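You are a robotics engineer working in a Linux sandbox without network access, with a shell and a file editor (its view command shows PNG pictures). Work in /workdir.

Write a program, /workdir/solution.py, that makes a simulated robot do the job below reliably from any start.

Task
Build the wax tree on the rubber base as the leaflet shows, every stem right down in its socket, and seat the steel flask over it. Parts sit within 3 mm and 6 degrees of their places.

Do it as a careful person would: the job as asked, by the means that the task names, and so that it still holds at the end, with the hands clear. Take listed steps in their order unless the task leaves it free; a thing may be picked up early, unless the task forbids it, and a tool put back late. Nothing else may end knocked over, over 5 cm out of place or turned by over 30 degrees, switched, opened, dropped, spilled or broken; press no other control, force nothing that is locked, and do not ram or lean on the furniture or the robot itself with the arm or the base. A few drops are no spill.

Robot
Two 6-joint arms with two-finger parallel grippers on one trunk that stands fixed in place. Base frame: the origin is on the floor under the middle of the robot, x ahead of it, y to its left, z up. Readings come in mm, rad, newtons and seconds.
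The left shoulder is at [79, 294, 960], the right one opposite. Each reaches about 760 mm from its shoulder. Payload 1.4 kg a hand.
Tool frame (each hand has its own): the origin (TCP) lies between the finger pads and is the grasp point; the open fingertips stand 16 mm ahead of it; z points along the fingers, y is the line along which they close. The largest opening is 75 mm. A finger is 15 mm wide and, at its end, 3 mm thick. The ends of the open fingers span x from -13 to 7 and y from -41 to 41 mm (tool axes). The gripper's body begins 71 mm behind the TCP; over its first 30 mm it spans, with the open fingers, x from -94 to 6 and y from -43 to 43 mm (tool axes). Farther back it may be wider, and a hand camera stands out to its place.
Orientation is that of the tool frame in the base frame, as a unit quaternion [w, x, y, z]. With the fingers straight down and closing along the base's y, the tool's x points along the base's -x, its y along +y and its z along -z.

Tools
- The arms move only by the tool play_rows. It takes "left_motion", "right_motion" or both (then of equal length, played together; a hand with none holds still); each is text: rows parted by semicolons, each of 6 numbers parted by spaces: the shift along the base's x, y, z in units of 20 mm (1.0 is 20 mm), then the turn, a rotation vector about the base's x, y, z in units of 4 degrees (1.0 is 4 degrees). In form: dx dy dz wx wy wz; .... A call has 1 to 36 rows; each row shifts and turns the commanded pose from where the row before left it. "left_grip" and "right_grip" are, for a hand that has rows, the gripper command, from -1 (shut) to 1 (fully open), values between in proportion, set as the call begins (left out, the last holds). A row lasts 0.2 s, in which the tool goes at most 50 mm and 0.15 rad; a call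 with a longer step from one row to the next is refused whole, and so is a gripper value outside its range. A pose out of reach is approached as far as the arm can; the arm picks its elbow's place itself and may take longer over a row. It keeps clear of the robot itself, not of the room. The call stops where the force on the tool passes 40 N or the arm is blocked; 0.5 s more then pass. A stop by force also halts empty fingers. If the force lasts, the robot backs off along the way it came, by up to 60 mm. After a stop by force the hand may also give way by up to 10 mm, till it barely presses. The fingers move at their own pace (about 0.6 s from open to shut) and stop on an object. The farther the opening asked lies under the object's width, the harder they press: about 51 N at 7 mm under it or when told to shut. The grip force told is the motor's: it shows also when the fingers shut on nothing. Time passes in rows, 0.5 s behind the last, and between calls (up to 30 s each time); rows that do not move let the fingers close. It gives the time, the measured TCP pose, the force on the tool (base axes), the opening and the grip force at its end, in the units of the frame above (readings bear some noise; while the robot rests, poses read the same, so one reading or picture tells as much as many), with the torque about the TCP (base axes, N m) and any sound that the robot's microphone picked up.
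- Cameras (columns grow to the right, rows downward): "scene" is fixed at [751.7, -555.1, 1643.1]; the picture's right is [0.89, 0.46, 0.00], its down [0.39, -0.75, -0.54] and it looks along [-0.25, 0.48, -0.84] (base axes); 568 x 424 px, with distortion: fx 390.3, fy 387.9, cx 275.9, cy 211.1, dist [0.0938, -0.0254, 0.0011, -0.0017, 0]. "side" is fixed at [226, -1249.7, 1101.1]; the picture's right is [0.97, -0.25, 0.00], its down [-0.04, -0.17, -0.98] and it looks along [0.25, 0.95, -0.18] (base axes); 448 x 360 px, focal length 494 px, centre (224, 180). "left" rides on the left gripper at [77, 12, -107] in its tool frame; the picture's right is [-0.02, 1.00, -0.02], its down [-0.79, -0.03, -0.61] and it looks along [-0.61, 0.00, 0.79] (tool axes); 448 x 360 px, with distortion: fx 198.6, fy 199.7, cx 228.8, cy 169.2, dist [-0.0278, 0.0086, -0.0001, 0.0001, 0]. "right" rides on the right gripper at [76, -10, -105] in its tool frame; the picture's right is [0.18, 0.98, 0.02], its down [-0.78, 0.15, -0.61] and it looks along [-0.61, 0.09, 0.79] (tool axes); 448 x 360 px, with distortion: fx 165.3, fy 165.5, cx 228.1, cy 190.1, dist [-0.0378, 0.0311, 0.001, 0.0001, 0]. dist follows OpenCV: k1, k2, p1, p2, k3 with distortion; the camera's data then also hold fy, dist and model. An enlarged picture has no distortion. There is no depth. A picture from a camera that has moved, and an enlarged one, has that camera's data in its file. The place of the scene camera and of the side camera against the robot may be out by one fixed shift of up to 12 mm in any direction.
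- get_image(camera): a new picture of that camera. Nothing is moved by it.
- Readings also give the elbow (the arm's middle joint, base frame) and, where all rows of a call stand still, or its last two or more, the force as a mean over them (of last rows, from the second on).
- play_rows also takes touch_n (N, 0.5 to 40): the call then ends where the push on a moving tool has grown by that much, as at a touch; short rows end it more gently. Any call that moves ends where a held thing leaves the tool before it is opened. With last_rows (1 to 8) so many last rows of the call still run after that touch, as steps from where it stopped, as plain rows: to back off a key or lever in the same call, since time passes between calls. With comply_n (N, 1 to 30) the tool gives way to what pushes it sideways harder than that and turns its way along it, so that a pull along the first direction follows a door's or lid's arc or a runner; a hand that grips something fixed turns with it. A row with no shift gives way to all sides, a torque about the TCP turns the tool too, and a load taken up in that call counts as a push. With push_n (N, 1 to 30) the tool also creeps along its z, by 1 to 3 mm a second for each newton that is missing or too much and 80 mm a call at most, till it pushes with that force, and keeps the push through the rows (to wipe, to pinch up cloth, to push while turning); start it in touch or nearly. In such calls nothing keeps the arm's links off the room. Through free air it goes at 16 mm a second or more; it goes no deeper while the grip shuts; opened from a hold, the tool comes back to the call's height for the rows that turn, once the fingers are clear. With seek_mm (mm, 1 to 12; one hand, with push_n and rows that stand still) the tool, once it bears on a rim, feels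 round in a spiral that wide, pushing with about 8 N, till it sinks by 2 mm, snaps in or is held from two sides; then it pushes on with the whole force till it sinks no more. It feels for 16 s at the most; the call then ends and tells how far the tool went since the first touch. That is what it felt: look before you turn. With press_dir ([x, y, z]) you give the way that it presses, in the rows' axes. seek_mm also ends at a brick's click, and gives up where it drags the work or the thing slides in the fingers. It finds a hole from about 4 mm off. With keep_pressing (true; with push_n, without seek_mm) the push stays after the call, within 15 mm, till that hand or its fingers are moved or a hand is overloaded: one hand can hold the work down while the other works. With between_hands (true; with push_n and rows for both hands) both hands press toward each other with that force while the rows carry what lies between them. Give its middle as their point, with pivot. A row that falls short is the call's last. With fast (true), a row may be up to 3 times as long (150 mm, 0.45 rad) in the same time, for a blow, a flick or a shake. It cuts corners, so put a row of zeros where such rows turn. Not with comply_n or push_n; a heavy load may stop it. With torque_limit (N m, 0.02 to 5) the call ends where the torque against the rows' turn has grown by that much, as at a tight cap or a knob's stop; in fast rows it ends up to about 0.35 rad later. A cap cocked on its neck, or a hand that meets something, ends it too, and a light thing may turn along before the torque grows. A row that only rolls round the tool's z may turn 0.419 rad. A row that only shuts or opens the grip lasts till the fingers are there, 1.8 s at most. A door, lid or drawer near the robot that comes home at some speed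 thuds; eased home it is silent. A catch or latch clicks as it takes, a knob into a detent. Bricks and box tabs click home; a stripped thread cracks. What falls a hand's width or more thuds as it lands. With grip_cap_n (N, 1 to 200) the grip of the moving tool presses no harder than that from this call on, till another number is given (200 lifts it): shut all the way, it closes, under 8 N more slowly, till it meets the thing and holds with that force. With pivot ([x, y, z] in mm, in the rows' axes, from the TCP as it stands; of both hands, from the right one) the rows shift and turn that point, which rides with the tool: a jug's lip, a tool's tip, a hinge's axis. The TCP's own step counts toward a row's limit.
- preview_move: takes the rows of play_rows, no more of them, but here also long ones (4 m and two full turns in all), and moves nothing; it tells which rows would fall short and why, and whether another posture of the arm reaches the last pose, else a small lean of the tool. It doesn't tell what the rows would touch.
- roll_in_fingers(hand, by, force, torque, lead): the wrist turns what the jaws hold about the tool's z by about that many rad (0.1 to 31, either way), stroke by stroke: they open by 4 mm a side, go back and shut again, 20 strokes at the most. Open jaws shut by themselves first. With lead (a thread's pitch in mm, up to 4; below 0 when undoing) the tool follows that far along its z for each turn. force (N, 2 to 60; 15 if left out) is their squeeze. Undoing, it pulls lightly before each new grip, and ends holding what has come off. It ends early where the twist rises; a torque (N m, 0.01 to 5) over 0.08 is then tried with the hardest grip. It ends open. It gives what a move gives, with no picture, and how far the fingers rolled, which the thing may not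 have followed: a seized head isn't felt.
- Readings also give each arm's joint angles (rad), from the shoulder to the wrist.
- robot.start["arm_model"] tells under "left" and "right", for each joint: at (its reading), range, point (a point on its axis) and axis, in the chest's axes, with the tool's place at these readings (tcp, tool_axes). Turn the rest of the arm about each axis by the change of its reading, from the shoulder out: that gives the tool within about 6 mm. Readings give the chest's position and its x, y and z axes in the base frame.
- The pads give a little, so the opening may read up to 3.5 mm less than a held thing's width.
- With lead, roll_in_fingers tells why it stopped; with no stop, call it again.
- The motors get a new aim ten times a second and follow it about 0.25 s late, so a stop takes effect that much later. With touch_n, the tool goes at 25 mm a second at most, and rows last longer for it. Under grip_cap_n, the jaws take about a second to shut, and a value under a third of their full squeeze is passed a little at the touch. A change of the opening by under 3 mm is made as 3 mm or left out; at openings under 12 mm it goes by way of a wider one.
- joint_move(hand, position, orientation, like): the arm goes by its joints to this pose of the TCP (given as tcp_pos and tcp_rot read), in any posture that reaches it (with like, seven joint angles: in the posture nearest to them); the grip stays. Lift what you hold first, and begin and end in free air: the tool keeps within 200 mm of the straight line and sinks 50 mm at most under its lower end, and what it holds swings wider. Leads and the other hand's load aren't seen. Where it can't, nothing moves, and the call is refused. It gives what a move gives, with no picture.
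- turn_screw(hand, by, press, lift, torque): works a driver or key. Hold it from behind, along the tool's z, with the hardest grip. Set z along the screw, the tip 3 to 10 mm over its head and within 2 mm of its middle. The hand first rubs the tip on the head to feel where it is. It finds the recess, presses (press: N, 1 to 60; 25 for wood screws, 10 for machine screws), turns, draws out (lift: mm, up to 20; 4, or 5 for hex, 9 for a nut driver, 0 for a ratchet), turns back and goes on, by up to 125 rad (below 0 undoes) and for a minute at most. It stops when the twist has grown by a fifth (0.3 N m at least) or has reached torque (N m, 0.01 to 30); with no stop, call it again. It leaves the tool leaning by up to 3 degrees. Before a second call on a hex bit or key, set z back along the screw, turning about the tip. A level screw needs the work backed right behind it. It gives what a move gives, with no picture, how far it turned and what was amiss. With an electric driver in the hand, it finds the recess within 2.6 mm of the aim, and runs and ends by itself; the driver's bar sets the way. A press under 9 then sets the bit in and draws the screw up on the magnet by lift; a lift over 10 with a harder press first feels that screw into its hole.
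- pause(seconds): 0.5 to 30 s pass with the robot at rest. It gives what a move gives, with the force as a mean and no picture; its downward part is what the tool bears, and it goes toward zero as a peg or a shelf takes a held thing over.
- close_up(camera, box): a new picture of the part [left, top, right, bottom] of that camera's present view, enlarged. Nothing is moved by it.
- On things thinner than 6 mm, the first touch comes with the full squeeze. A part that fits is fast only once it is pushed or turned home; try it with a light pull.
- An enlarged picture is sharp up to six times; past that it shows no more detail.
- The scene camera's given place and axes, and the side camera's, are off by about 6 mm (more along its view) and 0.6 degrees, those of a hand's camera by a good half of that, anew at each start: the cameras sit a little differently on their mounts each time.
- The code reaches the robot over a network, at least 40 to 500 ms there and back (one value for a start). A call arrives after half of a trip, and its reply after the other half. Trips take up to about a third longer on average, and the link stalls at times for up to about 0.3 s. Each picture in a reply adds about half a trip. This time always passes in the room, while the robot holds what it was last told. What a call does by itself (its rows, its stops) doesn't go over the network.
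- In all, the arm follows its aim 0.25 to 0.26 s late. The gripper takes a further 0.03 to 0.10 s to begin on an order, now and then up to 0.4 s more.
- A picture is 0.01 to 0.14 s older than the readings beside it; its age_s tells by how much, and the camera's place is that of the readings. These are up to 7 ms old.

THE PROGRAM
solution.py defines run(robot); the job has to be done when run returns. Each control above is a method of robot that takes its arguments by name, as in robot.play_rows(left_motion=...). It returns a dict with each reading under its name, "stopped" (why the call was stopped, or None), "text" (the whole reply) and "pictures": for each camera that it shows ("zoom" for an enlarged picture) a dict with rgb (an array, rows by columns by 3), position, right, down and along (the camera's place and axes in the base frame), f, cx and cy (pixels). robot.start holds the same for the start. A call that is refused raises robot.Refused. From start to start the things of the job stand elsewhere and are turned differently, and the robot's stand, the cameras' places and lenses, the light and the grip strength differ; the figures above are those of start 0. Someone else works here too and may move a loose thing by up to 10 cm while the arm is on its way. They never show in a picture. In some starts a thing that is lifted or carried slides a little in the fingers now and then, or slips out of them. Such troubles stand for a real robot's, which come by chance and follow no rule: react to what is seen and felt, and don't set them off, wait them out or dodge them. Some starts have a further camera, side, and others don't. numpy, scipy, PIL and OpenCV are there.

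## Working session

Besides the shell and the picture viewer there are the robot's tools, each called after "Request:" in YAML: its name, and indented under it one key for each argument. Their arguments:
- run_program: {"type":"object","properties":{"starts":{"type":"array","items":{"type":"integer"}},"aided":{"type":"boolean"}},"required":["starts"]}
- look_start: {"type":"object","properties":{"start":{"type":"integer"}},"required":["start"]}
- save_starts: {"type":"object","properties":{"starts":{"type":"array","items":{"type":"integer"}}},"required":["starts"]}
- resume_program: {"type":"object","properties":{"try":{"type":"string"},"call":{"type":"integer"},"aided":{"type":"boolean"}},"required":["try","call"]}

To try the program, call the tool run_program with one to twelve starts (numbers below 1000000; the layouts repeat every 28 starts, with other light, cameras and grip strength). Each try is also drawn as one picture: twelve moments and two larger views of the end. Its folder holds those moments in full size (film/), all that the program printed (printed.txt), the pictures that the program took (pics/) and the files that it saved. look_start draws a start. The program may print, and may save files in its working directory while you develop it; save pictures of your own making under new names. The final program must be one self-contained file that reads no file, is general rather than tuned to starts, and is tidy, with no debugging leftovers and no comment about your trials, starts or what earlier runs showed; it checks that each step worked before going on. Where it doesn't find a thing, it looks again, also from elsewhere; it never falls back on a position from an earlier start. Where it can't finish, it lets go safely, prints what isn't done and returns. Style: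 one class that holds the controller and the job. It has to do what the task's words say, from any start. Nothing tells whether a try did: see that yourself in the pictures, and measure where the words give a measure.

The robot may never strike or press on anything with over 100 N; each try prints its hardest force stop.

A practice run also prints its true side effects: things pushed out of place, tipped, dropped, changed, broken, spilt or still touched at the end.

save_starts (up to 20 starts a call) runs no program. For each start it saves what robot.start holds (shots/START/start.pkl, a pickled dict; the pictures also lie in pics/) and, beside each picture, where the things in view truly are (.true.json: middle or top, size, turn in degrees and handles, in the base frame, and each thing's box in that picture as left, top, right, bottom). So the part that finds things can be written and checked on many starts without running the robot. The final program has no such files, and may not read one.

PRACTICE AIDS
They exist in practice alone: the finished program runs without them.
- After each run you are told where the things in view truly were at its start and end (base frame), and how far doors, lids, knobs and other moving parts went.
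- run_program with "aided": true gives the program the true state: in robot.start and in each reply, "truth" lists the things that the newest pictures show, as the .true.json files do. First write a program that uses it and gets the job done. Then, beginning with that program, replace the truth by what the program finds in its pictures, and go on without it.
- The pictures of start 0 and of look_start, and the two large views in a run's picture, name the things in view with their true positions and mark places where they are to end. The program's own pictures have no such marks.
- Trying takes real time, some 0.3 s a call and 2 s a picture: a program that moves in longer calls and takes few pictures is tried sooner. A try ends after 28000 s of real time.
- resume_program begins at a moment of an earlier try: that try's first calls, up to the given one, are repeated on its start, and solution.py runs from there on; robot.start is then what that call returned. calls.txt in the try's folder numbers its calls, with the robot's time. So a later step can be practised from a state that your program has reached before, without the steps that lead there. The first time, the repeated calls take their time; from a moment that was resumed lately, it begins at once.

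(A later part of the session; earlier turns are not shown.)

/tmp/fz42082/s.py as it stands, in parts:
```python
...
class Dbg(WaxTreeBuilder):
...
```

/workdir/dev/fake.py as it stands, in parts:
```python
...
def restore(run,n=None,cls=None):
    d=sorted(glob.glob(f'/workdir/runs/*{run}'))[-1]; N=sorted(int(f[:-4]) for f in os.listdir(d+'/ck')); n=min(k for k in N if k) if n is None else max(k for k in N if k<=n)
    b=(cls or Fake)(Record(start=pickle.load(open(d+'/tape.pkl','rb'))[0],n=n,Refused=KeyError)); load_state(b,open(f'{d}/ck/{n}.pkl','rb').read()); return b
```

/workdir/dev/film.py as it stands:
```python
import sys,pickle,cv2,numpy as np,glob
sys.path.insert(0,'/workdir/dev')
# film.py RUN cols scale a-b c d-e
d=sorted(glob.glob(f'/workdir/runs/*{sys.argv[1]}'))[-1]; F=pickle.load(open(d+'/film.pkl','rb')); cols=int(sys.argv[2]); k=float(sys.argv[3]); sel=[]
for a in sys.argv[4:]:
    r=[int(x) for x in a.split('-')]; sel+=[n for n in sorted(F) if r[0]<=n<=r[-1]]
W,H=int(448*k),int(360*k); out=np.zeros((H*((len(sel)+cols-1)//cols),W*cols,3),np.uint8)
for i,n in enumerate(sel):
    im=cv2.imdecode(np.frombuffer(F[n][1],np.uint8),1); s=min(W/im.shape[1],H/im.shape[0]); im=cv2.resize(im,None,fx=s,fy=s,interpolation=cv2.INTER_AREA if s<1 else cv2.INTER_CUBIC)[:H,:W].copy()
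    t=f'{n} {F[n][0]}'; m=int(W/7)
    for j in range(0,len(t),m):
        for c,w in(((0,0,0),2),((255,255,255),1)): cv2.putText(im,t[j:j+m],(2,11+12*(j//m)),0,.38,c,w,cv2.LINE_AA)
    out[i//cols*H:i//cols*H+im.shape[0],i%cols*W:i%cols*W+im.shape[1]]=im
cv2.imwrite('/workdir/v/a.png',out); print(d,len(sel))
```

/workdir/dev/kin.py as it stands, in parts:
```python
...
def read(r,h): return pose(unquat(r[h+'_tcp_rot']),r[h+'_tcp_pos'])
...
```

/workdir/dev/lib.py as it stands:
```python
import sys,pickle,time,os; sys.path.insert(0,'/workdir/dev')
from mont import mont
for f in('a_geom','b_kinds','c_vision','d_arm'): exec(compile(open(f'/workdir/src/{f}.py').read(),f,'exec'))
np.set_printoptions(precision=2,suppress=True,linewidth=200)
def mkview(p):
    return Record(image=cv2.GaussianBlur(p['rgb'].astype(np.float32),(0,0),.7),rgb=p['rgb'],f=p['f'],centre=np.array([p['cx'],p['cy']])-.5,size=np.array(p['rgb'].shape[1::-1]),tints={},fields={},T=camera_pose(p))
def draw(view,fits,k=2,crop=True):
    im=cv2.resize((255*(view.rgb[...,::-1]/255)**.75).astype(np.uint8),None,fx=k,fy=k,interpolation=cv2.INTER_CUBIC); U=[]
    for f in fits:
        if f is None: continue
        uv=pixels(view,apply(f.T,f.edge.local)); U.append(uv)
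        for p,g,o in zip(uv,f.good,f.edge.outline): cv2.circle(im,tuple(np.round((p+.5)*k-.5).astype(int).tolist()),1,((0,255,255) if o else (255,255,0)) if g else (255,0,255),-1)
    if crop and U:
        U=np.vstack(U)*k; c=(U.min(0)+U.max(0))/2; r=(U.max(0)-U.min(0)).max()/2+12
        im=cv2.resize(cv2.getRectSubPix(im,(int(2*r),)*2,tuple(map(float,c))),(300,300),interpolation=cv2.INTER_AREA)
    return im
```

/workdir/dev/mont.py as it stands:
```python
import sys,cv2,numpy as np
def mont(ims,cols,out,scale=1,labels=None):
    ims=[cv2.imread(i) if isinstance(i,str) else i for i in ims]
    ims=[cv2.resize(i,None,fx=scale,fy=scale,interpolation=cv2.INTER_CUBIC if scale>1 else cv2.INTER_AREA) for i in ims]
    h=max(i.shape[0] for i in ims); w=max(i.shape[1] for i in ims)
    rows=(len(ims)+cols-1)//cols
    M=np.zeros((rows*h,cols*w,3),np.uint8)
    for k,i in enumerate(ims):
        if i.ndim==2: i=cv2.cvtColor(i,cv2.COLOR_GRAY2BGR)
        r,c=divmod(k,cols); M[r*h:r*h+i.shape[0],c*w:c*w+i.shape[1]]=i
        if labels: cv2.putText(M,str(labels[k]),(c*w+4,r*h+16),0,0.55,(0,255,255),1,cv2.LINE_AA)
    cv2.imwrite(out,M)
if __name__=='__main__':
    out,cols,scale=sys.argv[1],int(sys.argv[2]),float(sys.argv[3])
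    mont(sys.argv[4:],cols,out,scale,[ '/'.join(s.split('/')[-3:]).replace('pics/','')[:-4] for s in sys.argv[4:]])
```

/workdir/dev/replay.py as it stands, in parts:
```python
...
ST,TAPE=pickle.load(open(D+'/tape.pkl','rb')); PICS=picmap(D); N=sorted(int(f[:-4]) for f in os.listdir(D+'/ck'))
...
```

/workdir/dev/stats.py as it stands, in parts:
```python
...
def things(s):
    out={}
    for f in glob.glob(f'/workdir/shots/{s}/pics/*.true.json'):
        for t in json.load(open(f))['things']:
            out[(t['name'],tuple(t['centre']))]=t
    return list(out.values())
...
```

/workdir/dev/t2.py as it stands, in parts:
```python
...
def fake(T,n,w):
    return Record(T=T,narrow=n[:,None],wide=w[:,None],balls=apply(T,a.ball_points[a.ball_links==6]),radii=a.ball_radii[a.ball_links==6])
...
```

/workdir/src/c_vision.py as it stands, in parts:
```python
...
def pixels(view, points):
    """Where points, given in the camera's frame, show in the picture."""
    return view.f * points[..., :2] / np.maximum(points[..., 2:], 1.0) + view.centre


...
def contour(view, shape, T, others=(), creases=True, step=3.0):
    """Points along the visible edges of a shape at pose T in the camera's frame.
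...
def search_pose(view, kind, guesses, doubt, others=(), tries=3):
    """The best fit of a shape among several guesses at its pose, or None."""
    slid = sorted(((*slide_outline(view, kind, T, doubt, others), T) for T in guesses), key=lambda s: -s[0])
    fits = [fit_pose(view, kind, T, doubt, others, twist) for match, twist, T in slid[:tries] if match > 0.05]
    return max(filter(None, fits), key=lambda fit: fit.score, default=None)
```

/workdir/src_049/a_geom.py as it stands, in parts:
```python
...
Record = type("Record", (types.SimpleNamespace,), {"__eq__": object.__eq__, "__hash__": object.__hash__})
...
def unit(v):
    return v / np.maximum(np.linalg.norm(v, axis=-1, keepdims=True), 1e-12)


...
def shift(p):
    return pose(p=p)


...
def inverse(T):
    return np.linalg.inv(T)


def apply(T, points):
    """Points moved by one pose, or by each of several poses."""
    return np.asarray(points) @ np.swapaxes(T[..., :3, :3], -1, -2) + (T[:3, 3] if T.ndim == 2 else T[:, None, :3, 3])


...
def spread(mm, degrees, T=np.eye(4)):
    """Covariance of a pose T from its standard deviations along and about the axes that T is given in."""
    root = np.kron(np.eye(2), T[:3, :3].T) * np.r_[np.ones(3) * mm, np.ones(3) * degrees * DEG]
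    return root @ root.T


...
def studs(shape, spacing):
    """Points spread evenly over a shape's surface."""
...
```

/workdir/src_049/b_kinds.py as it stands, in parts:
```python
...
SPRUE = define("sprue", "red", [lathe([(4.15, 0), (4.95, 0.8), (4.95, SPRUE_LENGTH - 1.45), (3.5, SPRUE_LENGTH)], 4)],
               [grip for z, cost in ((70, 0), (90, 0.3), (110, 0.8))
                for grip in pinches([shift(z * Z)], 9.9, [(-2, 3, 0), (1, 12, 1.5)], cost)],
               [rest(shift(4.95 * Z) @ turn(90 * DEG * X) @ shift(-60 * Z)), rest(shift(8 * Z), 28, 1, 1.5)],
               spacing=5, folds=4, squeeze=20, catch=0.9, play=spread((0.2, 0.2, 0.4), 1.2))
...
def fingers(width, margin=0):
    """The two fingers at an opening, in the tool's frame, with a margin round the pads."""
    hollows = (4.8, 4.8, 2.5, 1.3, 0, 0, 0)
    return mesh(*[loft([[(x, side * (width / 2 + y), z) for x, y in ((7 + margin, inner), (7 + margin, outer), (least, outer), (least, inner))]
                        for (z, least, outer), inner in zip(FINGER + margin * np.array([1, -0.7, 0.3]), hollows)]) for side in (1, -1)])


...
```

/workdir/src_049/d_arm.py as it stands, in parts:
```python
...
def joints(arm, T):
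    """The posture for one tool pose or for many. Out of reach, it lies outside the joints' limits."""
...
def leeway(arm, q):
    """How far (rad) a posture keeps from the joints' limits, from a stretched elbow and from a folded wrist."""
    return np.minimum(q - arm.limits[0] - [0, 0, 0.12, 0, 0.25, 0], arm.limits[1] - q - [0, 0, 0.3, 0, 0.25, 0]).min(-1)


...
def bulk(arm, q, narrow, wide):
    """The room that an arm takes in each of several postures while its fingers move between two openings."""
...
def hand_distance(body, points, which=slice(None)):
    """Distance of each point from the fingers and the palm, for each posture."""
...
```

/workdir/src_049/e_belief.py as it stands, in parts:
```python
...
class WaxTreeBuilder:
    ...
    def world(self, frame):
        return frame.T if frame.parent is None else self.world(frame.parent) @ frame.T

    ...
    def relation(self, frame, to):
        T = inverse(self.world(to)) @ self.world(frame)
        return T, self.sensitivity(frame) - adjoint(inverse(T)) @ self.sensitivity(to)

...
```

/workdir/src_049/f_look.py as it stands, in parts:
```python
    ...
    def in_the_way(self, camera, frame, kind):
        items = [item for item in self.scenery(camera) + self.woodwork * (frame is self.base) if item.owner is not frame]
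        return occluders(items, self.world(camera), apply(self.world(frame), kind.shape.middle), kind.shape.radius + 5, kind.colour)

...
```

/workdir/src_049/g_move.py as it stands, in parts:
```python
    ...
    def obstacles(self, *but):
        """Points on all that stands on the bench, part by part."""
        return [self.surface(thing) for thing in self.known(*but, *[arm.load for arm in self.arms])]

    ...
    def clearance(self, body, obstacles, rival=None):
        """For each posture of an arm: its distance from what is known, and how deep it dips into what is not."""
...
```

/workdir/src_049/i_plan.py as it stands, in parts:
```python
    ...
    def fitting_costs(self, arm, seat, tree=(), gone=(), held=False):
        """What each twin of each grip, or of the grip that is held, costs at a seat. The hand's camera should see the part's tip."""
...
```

View /workdir/v/a.png

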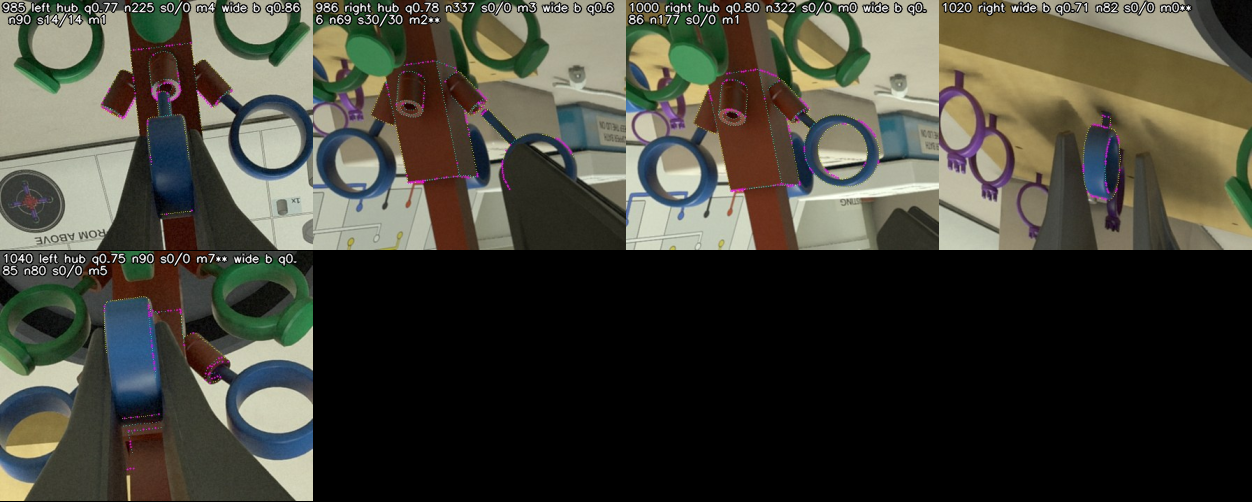

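```bash
cd /workdir && export OMP_NUM_THREADS=1 OPENBLAS_NUM_THREADS=1 && cat > /tmp/t4.py <<'E'
exec(open('/workdir/dev/fake.py').read())
np.set_printoptions(precision=2,suppress=True,linewidth=200)
for run,n in (('049_start94',1025),('049_start94',1041),('049_start94',1046),('049_start94',1063),('049_start93',767),('049_start93',854)):
    b=restore(run,n); a=[a for a in b.arms if a.load][0]; t=a.load; s=t.bound_for
    print(run,n,a.name,'grip',inverse(a.grip.T)[:3,2:].T.ravel(),'held',t.T[:3,2:].T.ravel()); print('  goal',a.goal,'q',a.q,'read',a.read,'\n  lim',a.limits.ravel(),'err',a.errors[0],'trim',a.trim, 'out',a.way_out)
    c=b.fitting_costs(a,s,held=True); tw=t.kind.twins[c.argmin()]
    for h in (0,9.5,30):
        T=b.world(s.parent)@s.T@tw@shift(h*Z)@inverse(t.T); q=joints(a,T); B=bulk(a,q,a.width,a.width)
        print('   h',h,q,'lw',leeway(a,q).round(2),'sprue',hand_distance(B,apply(b.world(b.things[2]),studs(SPRUE.shape,1.5))).min().round(1),'room',b.clearance(B,b.obstacles())[0],c.ravel())
E
python3 /tmp/t4.py; python3 dev/film.py 049_start94 4 0.85 1031-1032 1040-1041
```

```text
049_start94 1025 left grip [ 0.34 -0.   -0.94 -4.   -0.   18.  ] held [ 0.37 -0.01 -0.93 -3.68 -0.13 17.81]
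  goal [-0.08 -0.56  0.83  1.34 -0.36 -1.51] q [-0.08 -0.56  0.81  1.34 -0.35 -1.51] read [-0.04 -0.52  0.77  1.47 -0.42 -1.41] 
  lim [-3.06 -3.15  0.07 -1.42 -1.47 -2.16  2.54  0.44  2.86  1.65  1.6   1.96] err [-0.04 -0.04  0.04 -0.13  0.06 -0.1 ] trim [ 0.04  0.05 -0.06  0.14 -0.07  0.12] out None
   h 0 [-0.64 -0.85  1.14  1.36  0.21 -2.01] lw 0.16 sprue 1.9 room [2.59] [6.24  inf]
   h 9.5 [-0.65 -0.85  1.11  1.39  0.21 -2.02] lw 0.15 sprue 10.1 room [10.66] [6.24  inf]
   h 30 [-0.68 -0.84  1.03  1.47  0.21 -2.04] lw 0.12 sprue 27.0 room [27.26] [6.24  inf]
049_start94 1041 left grip [ 0.34 -0.   -0.94 -4.   -0.   18.  ] held [ 0.39 -0.05 -0.92 -1.21  0.03 13.1 ]
  goal [-0.62 -0.89  1.19  1.31  0.19 -1.93] q [-0.63 -0.89  1.19  1.3   0.18 -1.93] read [-0.57 -0.85  1.14  1.43  0.13 -1.83] 
  lim [-3.07 -3.15  0.08 -1.43 -1.48 -2.16  2.54  0.45  2.86  1.64  1.59  1.96] err [-0.05 -0.04  0.05 -0.13  0.05 -0.1 ] trim [ 0.06  0.05 -0.05  0.14 -0.05  0.1 ] out [ -2.56 -11.05  16.47]
   h 0 [-0.6  -0.89  1.24  1.26  0.16 -1.92] lw 0.24 sprue -1.7 room [-1.55] [inf inf]
   h 9.5 [-0.61 -0.9   1.21  1.29  0.16 -1.93] lw 0.22 sprue 3.8 room [4.49] [inf inf]
   h 30 [-0.63 -0.9   1.14  1.37  0.16 -1.96] lw 0.2 sprue 21.2 room [21.58] [inf inf]
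049_start94 1046 left grip [ 0.34 -0.   -0.94 -4.   -0.   18.  ] held [ 0.12 -0.01 -0.99  0.26  0.23 12.44]
  goal [-0.65 -0.88  1.12  1.38  0.19 -1.96] q [-0.66 -0.89  1.11  1.39  0.17 -1.94] read [-0.61 -0.85  1.06  1.52  0.12 -1.85] 
  lim [-3.07 -3.15  0.08 -1.43 -1.48 -2.16  2.54  0.45  2.86  1.64  1.59  1.96] err [-0.05 -0.04  0.05 -0.13  0.05 -0.1 ] trim [ 0.04  0.05 -0.06  0.14 -0.07  0.12] out None
   h 0 [-0.7  -0.73  0.96  1.55  0.39 -2.09] lw 0.07 sprue 7.1 room [7.71] [inf inf]
   h 9.5 [-0.71 -0.72  0.92  1.59  0.39 -2.1 ] lw 0.05 sprue 13.7 room [14.13] [inf inf]
   h 30 [-0.73 -0.71  0.83  1.68  0.39 -2.12] lw -0.04 sprue 26.4 room [26.49] [inf inf]
049_start94 1063 left grip [ 0.34 -0.   -0.94 -4.   -0.   18.  ] held [-0.29  0.01  0.96  0.34 -0.42 12.23]
  goal [-0.18 -1.24  1.45  1.29 -0.29 -0.85] q [-0.18 -1.25  1.46  1.28 -0.29 -0.85] read [-0.13 -1.21  1.42  1.41 -0.35 -0.76] 
  lim [-3.07 -3.15  0.08 -1.43 -1.48 -2.16  2.54  0.45  2.86  1.64  1.59  1.96] err [-0.05 -0.04  0.05 -0.13  0.05 -0.1 ] trim [ 0.05  0.04 -0.05  0.13 -0.05  0.1 ] out None
   h 0 [-0.62  0.94 -0.32 -2.06 -0.24  1.96] lw -0.63 sprue -14.4 room [-179.26] [inf inf]
   h 9.5 [-0.63  0.91 -0.29 -2.06 -0.24  1.97] lw -0.63 sprue -15.0 room [-175.66] [inf inf]
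   h 30 [-0.65  0.85 -0.22 -2.07 -0.23  2.  ] lw -0.64 sprue -9.1 room [-166.8] [inf inf]
049_start93 767 right grip [ 0.34 -0.   -0.94 -4.   -0.   18.  ] held [ 0.33 -0.01 -0.94 -4.21  0.67 16.28]
  goal [ 0.92 -0.8   1.32  0.89 -0.31 -2.04] q [ 0.92 -0.8   1.33  0.89 -0.31 -2.05] read [ 0.94 -0.81  1.33  0.86 -0.3  -2.02] 
  lim [-2.6  -3.11  0.03 -1.27 -1.54 -2.09  3.    0.49  2.81  1.8   1.53  2.03] err [-0.02  0.   -0.01  0.03 -0.01 -0.03] trim [ 0.02 -0.    0.01 -0.03  0.    0.04] out None
   h 0 [ 0.63 -1.41  2.06  0.65  0.02 -0.1 ] lw 0.45 sprue 3.5 room [4.24] [3.46  inf]
   h 9.5 [ 0.62 -1.45  2.06  0.68  0.02 -0.11] lw 0.44 sprue 11.5 room [12.08] [3.46  inf]
   h 30 [ 0.62 -1.53  2.07  0.75  0.02 -0.11] lw 0.43 sprue 27.9 room [12.11] [3.46  inf]
049_start93 854 right grip [ 0.34 -0.   -0.94 -4.   -0.   18.  ] held [ 0.36 -0.04 -0.93 -1.95  1.06 12.99]
  goal [ 0.56 -1.42  2.01  0.79  0.08 -0.3 ] q [ 0.55 -1.42  2.03  0.76  0.07 -0.29] read [ 0.57 -1.4   2.02  0.75  0.07 -0.26] 
  lim [-2.6  -3.13  0.04 -1.28 -1.53 -2.09  3.    0.47  2.82  1.79  1.54  2.02] err [-0.02 -0.02  0.01  0.01  0.   -0.03] trim [ 0.02  0.04 -0.01 -0.04 -0.02  0.04] out [ -9.8  -12.33  22.54]
   h 0 [ 0.57 -1.37  2.01  0.75  0.07 -0.29] lw 0.52 sprue -2.5 room [-1.73] [inf inf]
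   h 9.5 [ 0.56 -1.41  2.01  0.78  0.08 -0.3 ] lw 0.51 sprue 5.7 room [6.09] [inf inf]
   h 30 [ 0.54 -1.48  2.02  0.85  0.08 -0.31] lw 0.51 sprue 22.6 room [22.91] [inf inf]
/workdir/runs/049_start94 4
```

View /workdir/v/a.png

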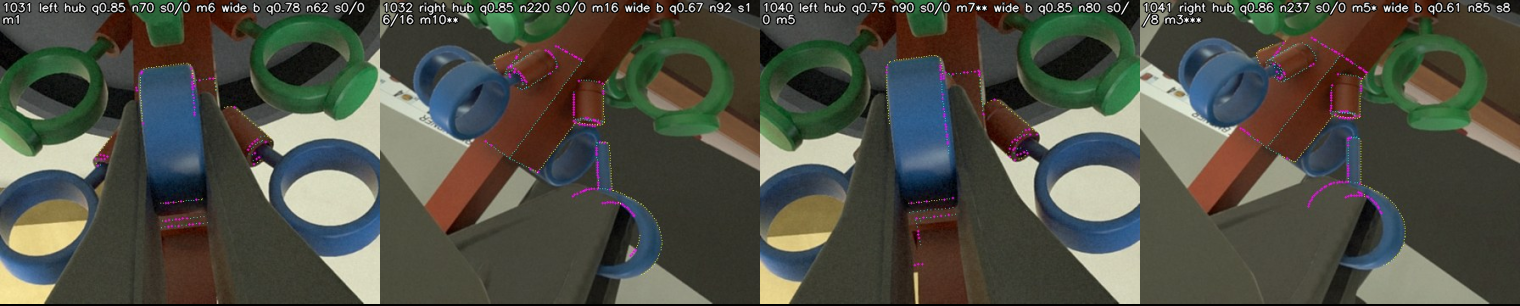

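```bash
cd /workdir; cat dev/replay.py; cat dev/lib.py | head -30
```

```text
# replay.py RUN [ck,ck|all] [v]: runs the present src from checkpoints on the taped replies, till the calls differ
import sys,os,glob,pickle,cv2,re,numpy as np
sys.path.insert(0,'/workdir/dev'); from crop import picmap
D=sorted(glob.glob(f'/workdir/runs/*{sys.argv[1]}'))[-1]; out='/workdir/runs/r'+D.split('/')[-1][:3]+'_s'+D.split('start')[-1]+'r'; os.makedirs(out,exist_ok=True); os.chdir(out)
exec(compile(''.join(open(f).read() for f in sorted(glob.glob('/workdir/src/[a-y]_*.py'))+['/workdir/dev/debug.py']),'src','exec'))
ST,TAPE=pickle.load(open(D+'/tape.pkl','rb')); PICS=picmap(D); N=sorted(int(f[:-4]) for f in os.listdir(D+'/ck'))
class Off(Exception): pass
class Player:
    start=ST; Refused=KeyError; n=0
    def __getattr__(s,name):
        def call(**k):
            if s.n>=len(TAPE): raise Off
            nm,kk,r=TAPE[s.n]
            if nm!=name or k.get('camera')!=kk.get('camera') or set(k)!=set(kk): raise Off
            s.n+=1
            if isinstance(r,str): raise Off
            if name=='close_up': r={'pictures':{'zoom':r['pictures']['zoom']|{'rgb':cv2.imread(PICS[s.n])[...,::-1].copy()}}}
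            return r
        return call
b=Dbg(Player()); MAXFAIL=99
if len(sys.argv)>3: exec(open(sys.argv[3]).read())
for n in (N if sys.argv[2]=='all' else [max(k for k in N if k<=int(x)) for x in sys.argv[2].split(',')]):
    load_state(b,open(f'{D}/ck/{n}.pkl','rb').read()); b.robot.n=n; log(f'  ck [{n}]')
    try:
        if b.troubled: b.recover()
        b.next_step()
    except Off: log('TROUBLE off tape',b.robot.n)
    except RuntimeError as e: log(f'TROUBLE [{b.robot.n}]',e)
pickle.dump(b.film,open('film.pkl','wb')); print(out)

os.makedirs('ck',exist_ok=True); vars(b).pop('measure',0); open('ck/1.pkl','wb').write(dump_state(b)); pickle.dump((ST,),open('tape.pkl','wb'))
import sys,pickle,time,os; sys.path.insert(0,'/workdir/dev')
from mont import mont
for f in('a_geom','b_kinds','c_vision','d_arm'): exec(compile(open(f'/workdir/src/{f}.py').read(),f,'exec'))
np.set_printoptions(precision=2,suppress=True,linewidth=200)
def mkview(p):
    return Record(image=cv2.GaussianBlur(p['rgb'].astype(np.float32),(0,0),.7),rgb=p['rgb'],f=p['f'],centre=np.array([p['cx'],p['cy']])-.5,size=np.array(p['rgb'].shape[1::-1]),tints={},fields={},T=camera_pose(p))
def draw(view,fits,k=2,crop=True):
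    im=cv2.resize((255*(view.rgb[...,::-1]/255)**.75).astype(np.uint8),None,fx=k,fy=k,interpolation=cv2.INTER_CUBIC); U=[]
    for f in fits:
        if f is None: continue
        uv=pixels(view,apply(f.T,f.edge.local)); U.append(uv)
        for p,g,o in zip(uv,f.good,f.edge.outline): cv2.circle(im,tuple(np.round((p+.5)*k-.5).astype(int).tolist()),1,((0,255,255) if o else (255,255,0)) if g else (255,0,255),-1)
    if crop and U:
        U=np.vstack(U)*k; c=(U.min(0)+U.max(0))/2; r=(U.max(0)-U.min(0)).max()/2+12
        im=cv2.resize(cv2.getRectSubPix(im,(int(2*r),)*2,tuple(map(float,c))),(300,300),interpolation=cv2.INTER_AREA)
    return im
```

```bash
cd /workdir && export OMP_NUM_THREADS=1 OPENBLAS_NUM_THREADS=1 && cat > dev/hook_fing.py <<'E'
import atexit
CASES=[]
_look=Dbg.look
def look(s,camera,things):
    r=_look(s,camera,things)
    fr=sys._getframe(1)
    if fr.f_code.co_name=='observe':
        arm=fr.f_locals['arm']; who=sys._getframe(3).f_code.co_name
        if camera is not arm.camera and r.any():
            g,J=s.relation(arm,camera); k=Record(shape=fingers(arm.width),colour='black')
            th=things[-1]; _,J2=s.relation(arm,th)
            CASES.append(dict(n=s.robot.n,who=who,kind=th.kind.name,held=arm.load is th,pic=PICS.get(s.robot.n),meta=TAPE[s.robot.n-1][2].get('pictures',{}).get('zoom'),guess=g,doubt=J@s.doubt@J.T,width=arm.width,
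                 others=[(t.astype(np.float32),a) for t,a in s.in_the_way(camera,arm,k)],ray=unit(10*Z-arm.camera.T[:3,3]),rel=(J2@s.doubt@J2.T)[:3,:3],thing=s.relation(th,camera)[0]))
    return r
Dbg.look=look
atexit.register(lambda: pickle.dump(CASES,open('/tmp/fing_'+sys.argv[1]+'.pkl','wb')))
E
(time python3 dev/replay.py 049_start94 all /workdir/dev/hook_fing.py) 2>&1 | tail -5 & (python3 dev/replay.py 049_start93 all /workdir/dev/hook_fing.py) 2>&1 | tail -3; wait; ls -la /tmp/fing_*
```

```text
/workdir/runs/r049_s94r

real	5m28.443s
user	5m14.240s
sys	0m4.888s
/workdir/runs/r049_s93r
-rw-r--r-- 1 agent agent 54948107 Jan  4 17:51 /tmp/fing_049_start93.pkl
-rw-r--r-- 1 agent agent 39109443 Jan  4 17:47 /tmp/fing_049_start94.pkl
```

```bash
cd /workdir && export OMP_NUM_THREADS=1 OPENBLAS_NUM_THREADS=1 && (python3 dev/replay.py 049_start89 all /workdir/dev/hook_fing.py >/dev/null 2>&1; python3 dev/replay.py 049_start85 all /workdir/dev/hook_fing.py >/dev/null 2>&1) > /dev/null 2>&1 &
cd /workdir && export OMP_NUM_THREADS=1 OPENBLAS_NUM_THREADS=1 && cat > dev/fing.py <<'E'
exec(open('/workdir/dev/lib.py').read())
def cases(run): return [c for c in pickle.load(open(f'/tmp/fing_{run}.pkl','rb')) if c['meta']]
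def vw(c): return mkview(c['meta']|{'rgb':cv2.imread(c['pic'])[...,::-1].copy()})
def sheet(ims,cols):
    ims+= [ims[0]*0]*(-len(ims)%cols); cv2.imwrite('/workdir/v/a.png',np.vstack([np.hstack(ims[i:i+cols]) for i in range(0,len(ims),cols)]))
E
cat > /tmp/f1.py <<'E'
exec(open('/workdir/dev/fing.py').read())
C=cases('049_start94'); print(len(C)); ims=[]
for c in [c for c in C if c['n'] in (1011,1020,1025,1029,1032,986,968,973)]+C[10:170:20]:
    v=vw(c); k=Record(shape=fingers(c['width']),colour='black',stem=-np.inf)
    f=search_pose(v,k,[c['guess']],c['doubt']+spread(3,.3),c['others'])
    e=contour(v,k.shape,c['guess'],c['others'],False)
    im=draw(v,[f],1,False)
    for p in e.uv: cv2.circle(im,tuple(p.astype(int).tolist()),0,(0,0,255),-1)
    t=f"{c['n']} {c['who'][:6]} "+(f'q{f.quality:.2f} n{f.support} {f.twist[:3].round(1)}' if f else '-'); print(t,'sd',np.sqrt(c['doubt'].diagonal()[:3]),'rel',np.sqrt(c['ray']@c['rel']@c['ray']).round(1))
    cv2.putText(im,t,(2,14),0,.5,(0,0,0),3); cv2.putText(im,t,(2,14),0,.5,(255,255,255),1); ims.append(cv2.resize(im,(400,321),interpolation=cv2.INTER_AREA))
sheet(ims,4)
E
python3 /tmp/f1.py
```

```text
226
968 off_by q0.46 n144 [-2.   1.   4.8] sd [3.42 1.48 3.2 ] rel 3.4
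973 pick q0.71 n162 [-1.5  1.3  3.4] sd [3.46 1.62 1.31] rel 1.2
986 check_ q0.49 n144 [-2.4 -2.2  5.6] sd [0.53 1.84 0.81] rel 1.0
1011 off_by q0.81 n249 [-4.3  1.1 10.4] sd [2.54 0.66 2.92] rel 3.6
1020 off_by q0.85 n241 [-4.6  0.9  9.1] sd [2.5  0.66 2.91] rel 3.4
1025 pick q0.83 n189 [-6.5  1.  12.2] sd [2.5  0.78 1.16] rel 1.2
1029 check_ q0.30 n41 [-0.2  0.1 10. ] sd [1.34 2.19 1.44] rel 1.7
1032 check_ q0.12 n30 [-2.  -0.6  7.7] sd [1.28 2.13 1.23] rel 1.5
184 pick q0.59 n163 [ 2.   1.4 -3.5] sd [1.39 0.73 1.96] rel 1.0
255 check_ q0.67 n119 [-0.5 -1.6  1.9] sd [0.55 0.83 0.63] rel 0.7
362 check_ q0.52 n52 [ 0.1  0.7 -1.5] sd [0.76 1.56 0.81] rel 1.0
461 pick q0.57 n85 [0.4 1.7 1.4] sd [0.63 2.05 1.81] rel 1.3
540 hand_o q0.46 n16 [ 0.1 -1.1  0.7] sd [0.69 1.92 1.76] rel 1.1
621 off_by - sd [1.99 1.03 3.33] rel 3.7
703 check_ q0.81 n46 [ 1.2 -0.4 -0.2] sd [1.05 1.07 1.18] rel 0.9
768 check_ q0.76 n71 [0.3 0.7 0.2] sd [0.49 0.67 1.14] rel 0.8
```

View /workdir/v/a.png

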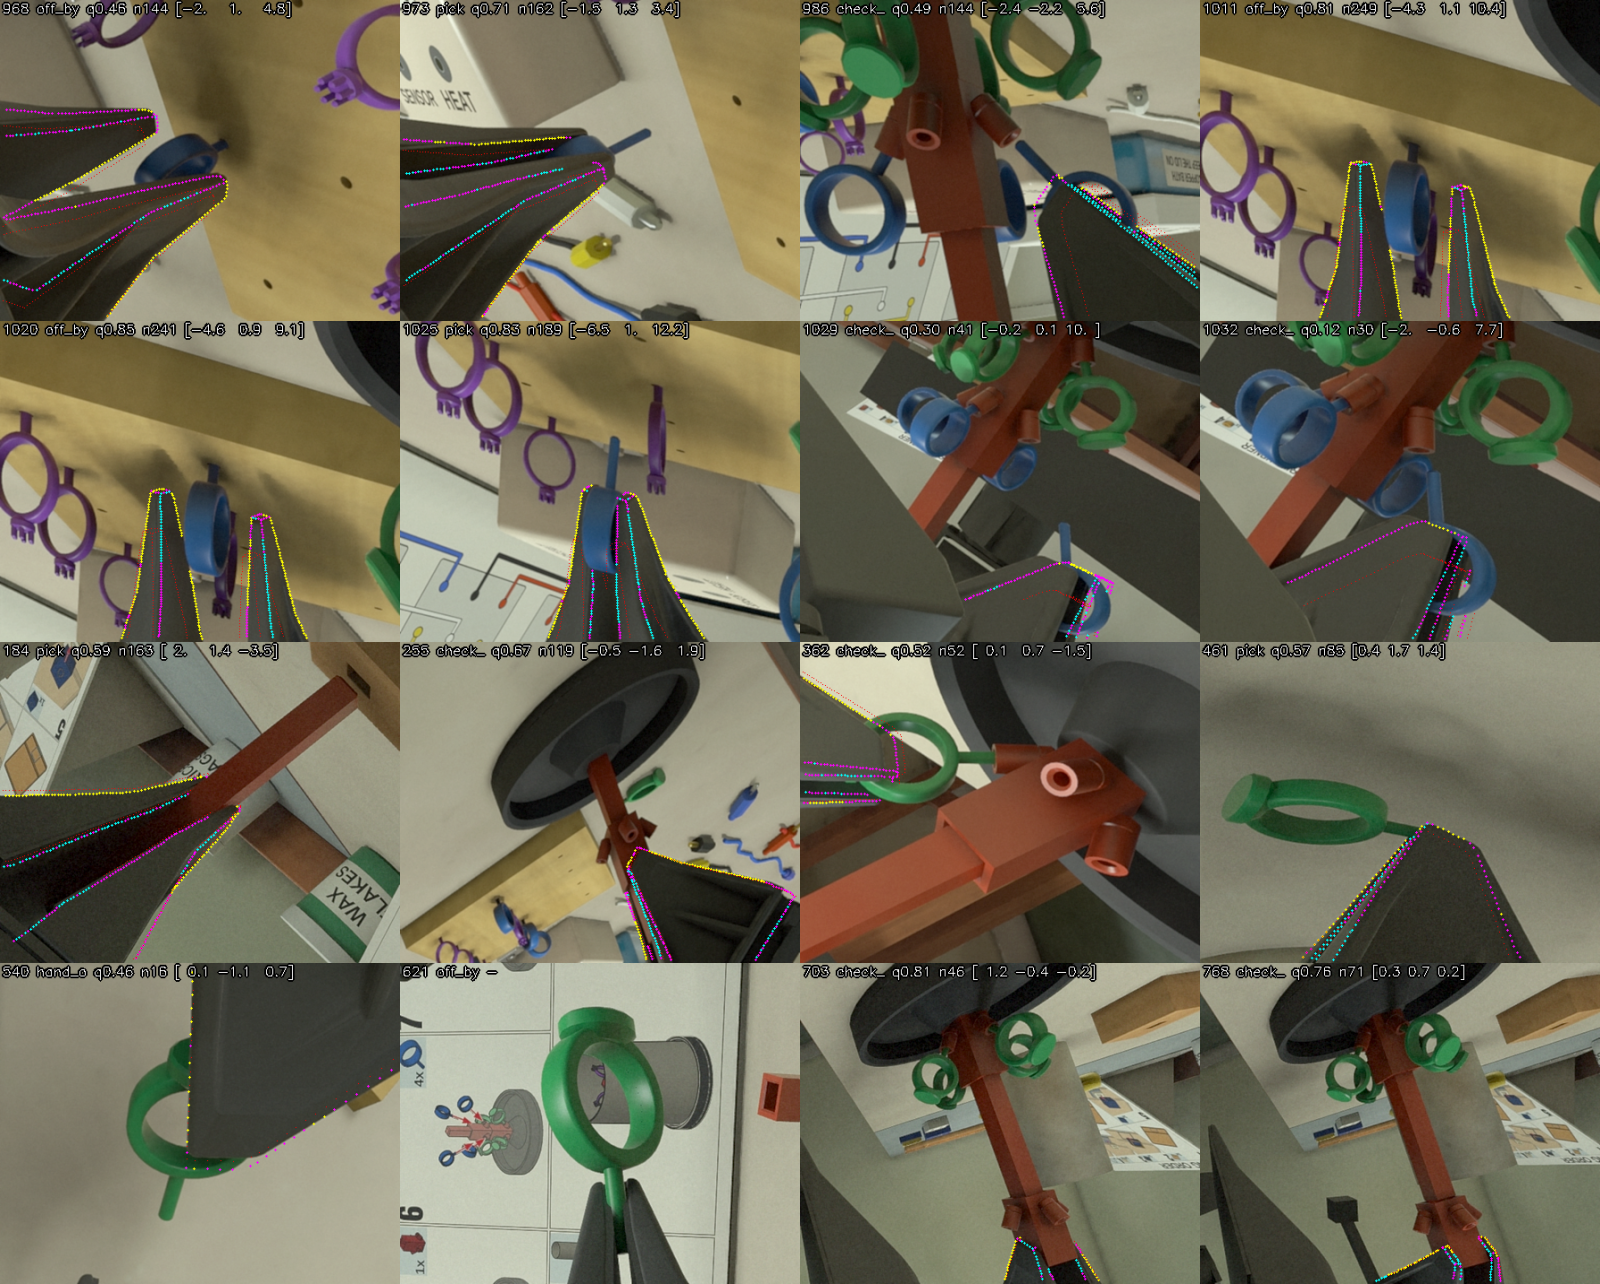

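```bash
cd /workdir && export OMP_NUM_THREADS=1 OPENBLAS_NUM_THREADS=1 && cat >> dev/fing.py <<'E'
def small(c,res):
    p=c['meta']|{'rgb':cv2.imread(c['pic'])[...,::-1].copy()}; k=min(1,res*c['guess'][2,3]/p['f'])
    rgb=cv2.resize(p['rgb'],None,fx=k,fy=k,interpolation=cv2.INTER_AREA)
    return mkview(p|dict(rgb=rgb,f=p['f']*k,cx=p['cx']*k,cy=p['cy']*k))
def ffit(c,res):
    v=small(c,res); k=Record(shape=fingers(c['width']),colour='black',stem=-np.inf); r=np.r_[c['ray'],0,0,0]
    D=c['doubt']+16*np.outer(r,r)+spread(.7,.4); f=search_pose(v,k,[c['guess']],D,c['others'])
    if f:
        f.s=(inverse(f.T)@c['thing'])[:3,3]@c['ray']; f.sd=np.sqrt(r@np.linalg.inv(np.linalg.inv(D)+f.info)@r); f.d=f.twist[:3]@c['ray']; f.m=f.twist@np.linalg.solve(D,f.twist)
    return v,f
E
cat > /tmp/f2.py <<'E'
exec(open('/workdir/dev/fing.py').read())
C=cases(sys.argv[1]); res=float(sys.argv[2]); last=None; line=''
for c in C:
    if not c['held'] or c['kind'] in ('base','flask'): last=None; continue
    if c['who'] in('pick','hand_over'): print(line); line=f"{c['n']} {c['kind'][:4]}:"; cnt=0
    cnt+=1
    if cnt>6: continue
    v,f=ffit(c,res)
    line+=f" {f.s:5.1f}({f.d:+.0f},q{f.quality*100:.0f},n{f.support})" if f else ' -'
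print(line)
E
python3 /tmp/f2.py 049_start94 2.2; python3 /tmp/f2.py 049_start93 2.2 | head -16
```

```text
184 spru:  28.8(-6,q81,n163)  23.4(+0,q50,n81)  24.7(-1,q71,n132)  23.8(+0,q55,n114)  23.9(+0,q47,n106)  23.8(+0,q42,n90)
230 hub:  15.2(-2,q47,n65)  13.4(+1,q73,n75)  14.7(+1,q74,n71)  14.7(+1,q74,n66)  14.1(+2,q69,n65)  14.8(+1,q74,n66)
331 sign:  25.8(+1,q59,n82)
337 sign:  23.4(+5,q35,n76)
352 sign:  16.4(-5,q83,n56)  11.5(+1,q51,n67)  10.5(+3,q66,n40)  14.8(-2,q52,n29)  15.9(-2,q47,n30)
392 sign: -10.4(-1,q73,n118) -12.4(+1,q70,n55)
425 sign: -13.2(+5,q67,n58) -12.3(+1,q82,n79)
461 sign:  -7.2(+2,q60,n97)
466 sign:  -8.9(+3,q92,n75)
481 sign:   8.9(+2,q58,n44)   8.8(+2,q42,n62)   7.0(+3,q42,n57)   7.4(+4,q45,n61)   8.1(+3,q47,n42)
520 sign: -10.2(+3,q48,n83)
525 sign: -10.2(+2,q92,n81)
540 sign:   7.0(+1,q67,n22)   2.1(+6,q30,n12)   7.7(+1,q50,n25)   7.8(+0,q54,n28)   7.8(+0,q53,n28)   7.8(+0,q60,n35)
584 sign:   6.4(+2,q88,n110)
591 sign:   7.1(+1,q55,n46)
612 sign:   7.3(+3,q98,n92)
618 sign:   3.7(+7,q79,n89)
633 sign:   7.5(+3,q78,n87) -   6.6(+2,q100,n58)   6.7(+2,q93,n55)   6.8(+1,q94,n70)   6.7(+2,q100,n82)
683 hub:  20.6(-1,q87,n122)  20.8(-1,q89,n67)  20.9(-1,q90,n51)  21.0(-1,q88,n51)  21.2(-1,q94,n48)  21.1(-1,q93,n46)
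734 hub:   2.9(+0,q67,n64)   2.7(+1,q75,n50)   2.7(+1,q71,n51)   2.3(+1,q64,n48)   2.7(+1,q71,n50)   1.8(+1,q64,n50)
888 wide:  -7.6(+9,q86,n55)  -7.5(+1,q68,n65)  -7.6(+1,q66,n55)  -7.6(+1,q63,n51)  -7.4(+1,q72,n55)  -7.1(+0,q49,n42)
926 wide:  -3.4(+12,q80,n170)  -6.8(+9,q43,n79)  -5.7(+5,q50,n76)  -5.7(+4,q48,n79)  -6.7(+5,q48,n75)  -7.2(+5,q47,n90)
973 wide:   2.2(+9,q82,n117)   3.5(+6,q54,n67)   4.2(+5,q47,n89)   3.9(+5,q52,n84)   3.8(+5,q43,n81)   4.0(+5,q40,n86)
1025 wide:   2.0(+15,q89,n110)   3.3(+10,q43,n47)   3.1(+8,q43,n60)   2.5(+9,q37,n64)   2.7(+8,q41,n65)   0.7(+10,q34,n57)

184 spru:  34.8(-4,q91,n197) -  24.7(+8,q2,n1)  24.1(+9,q6,n3)  26.8(+6,q5,n3) -
222 hub:  31.4(+5,q60,n156)  30.5(+5,q62,n62)  30.8(+5,q46,n51)  30.3(+5,q50,n54)  30.3(+5,q62,n67)  30.7(+4,q46,n66)
278 sign:  -5.7(-1,q78,n222)
284 sign:  -4.2(-2,q91,n92)
296 sign:   5.1(+2,q42,n46)   1.4(+6,q44,n74)   2.0(+5,q50,n77)   1.9(+5,q53,n83)   2.0(+5,q46,n81)   2.0(+5,q57,n90)
334 sign:  24.3(+4,q47,n128)
339 sign:  25.8(+3,q50,n66)
357 sign:   6.1(+1,q58,n69)   4.3(+4,q28,n44)  -0.6(+9,q12,n12)   3.0(+5,q0,n10)   0.0(+8,q12,n19)   3.8(+5,q47,n30)
398 sign: -11.8(+3,q35,n87) -11.2(+2,q50,n27)
429 sign:  -7.8(+1,q73,n92)
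434 sign:  -7.8(+0,q48,n72)
446 sign:  13.8(+4,q70,n57)  14.8(+2,q55,n29)   8.6(+8,q29,n17)  14.9(+2,q39,n22)  14.8(+2,q43,n26)
487 sign: -13.1(+4,q68,n54) -14.3(+6,q61,n41)
523 sign: -14.8(+5,q56,n40)
528 sign: -12.4(+2,q78,n94)
```

```bash
cd /workdir && export OMP_NUM_THREADS=1 OPENBLAS_NUM_THREADS=1 && cat > dev/fshow.py <<'E'
exec(open('/workdir/dev/fing.py').read())
ims=[]
for spec in sys.argv[2:]:
    run,ns=spec.split(':'); C=cases('049_start'+run)
    for n in map(int,ns.split(',')):
        c=min(C,key=lambda c:abs(c['n']-n)); _,f=ffit(c,float(sys.argv[1])); v=vw(c)
        im=draw(v,[f],2,False); ctr=2*pixels(v,apply(f.T,8*Z)); r=int(2*24*v.f/f.T[2,3])
        im=cv2.resize(cv2.getRectSubPix(im,(2*r,2*r),tuple(map(float,np.clip(ctr,0,2*v.size-1)))),(380,380),interpolation=cv2.INTER_AREA)
        t=f"{c['n']} w{c['width']:.1f} q{f.quality:.2f} d{f.d:.1f}"; cv2.putText(im,t,(2,14),0,.5,(0,0,0),3); cv2.putText(im,t,(2,14),0,.5,(255,255,255),1); ims.append(im)
sheet(ims,4)
E
python3 dev/fshow.py 2.2 94:179,184,352,926,936 93:184,222,296
```

```text
(no output)
```

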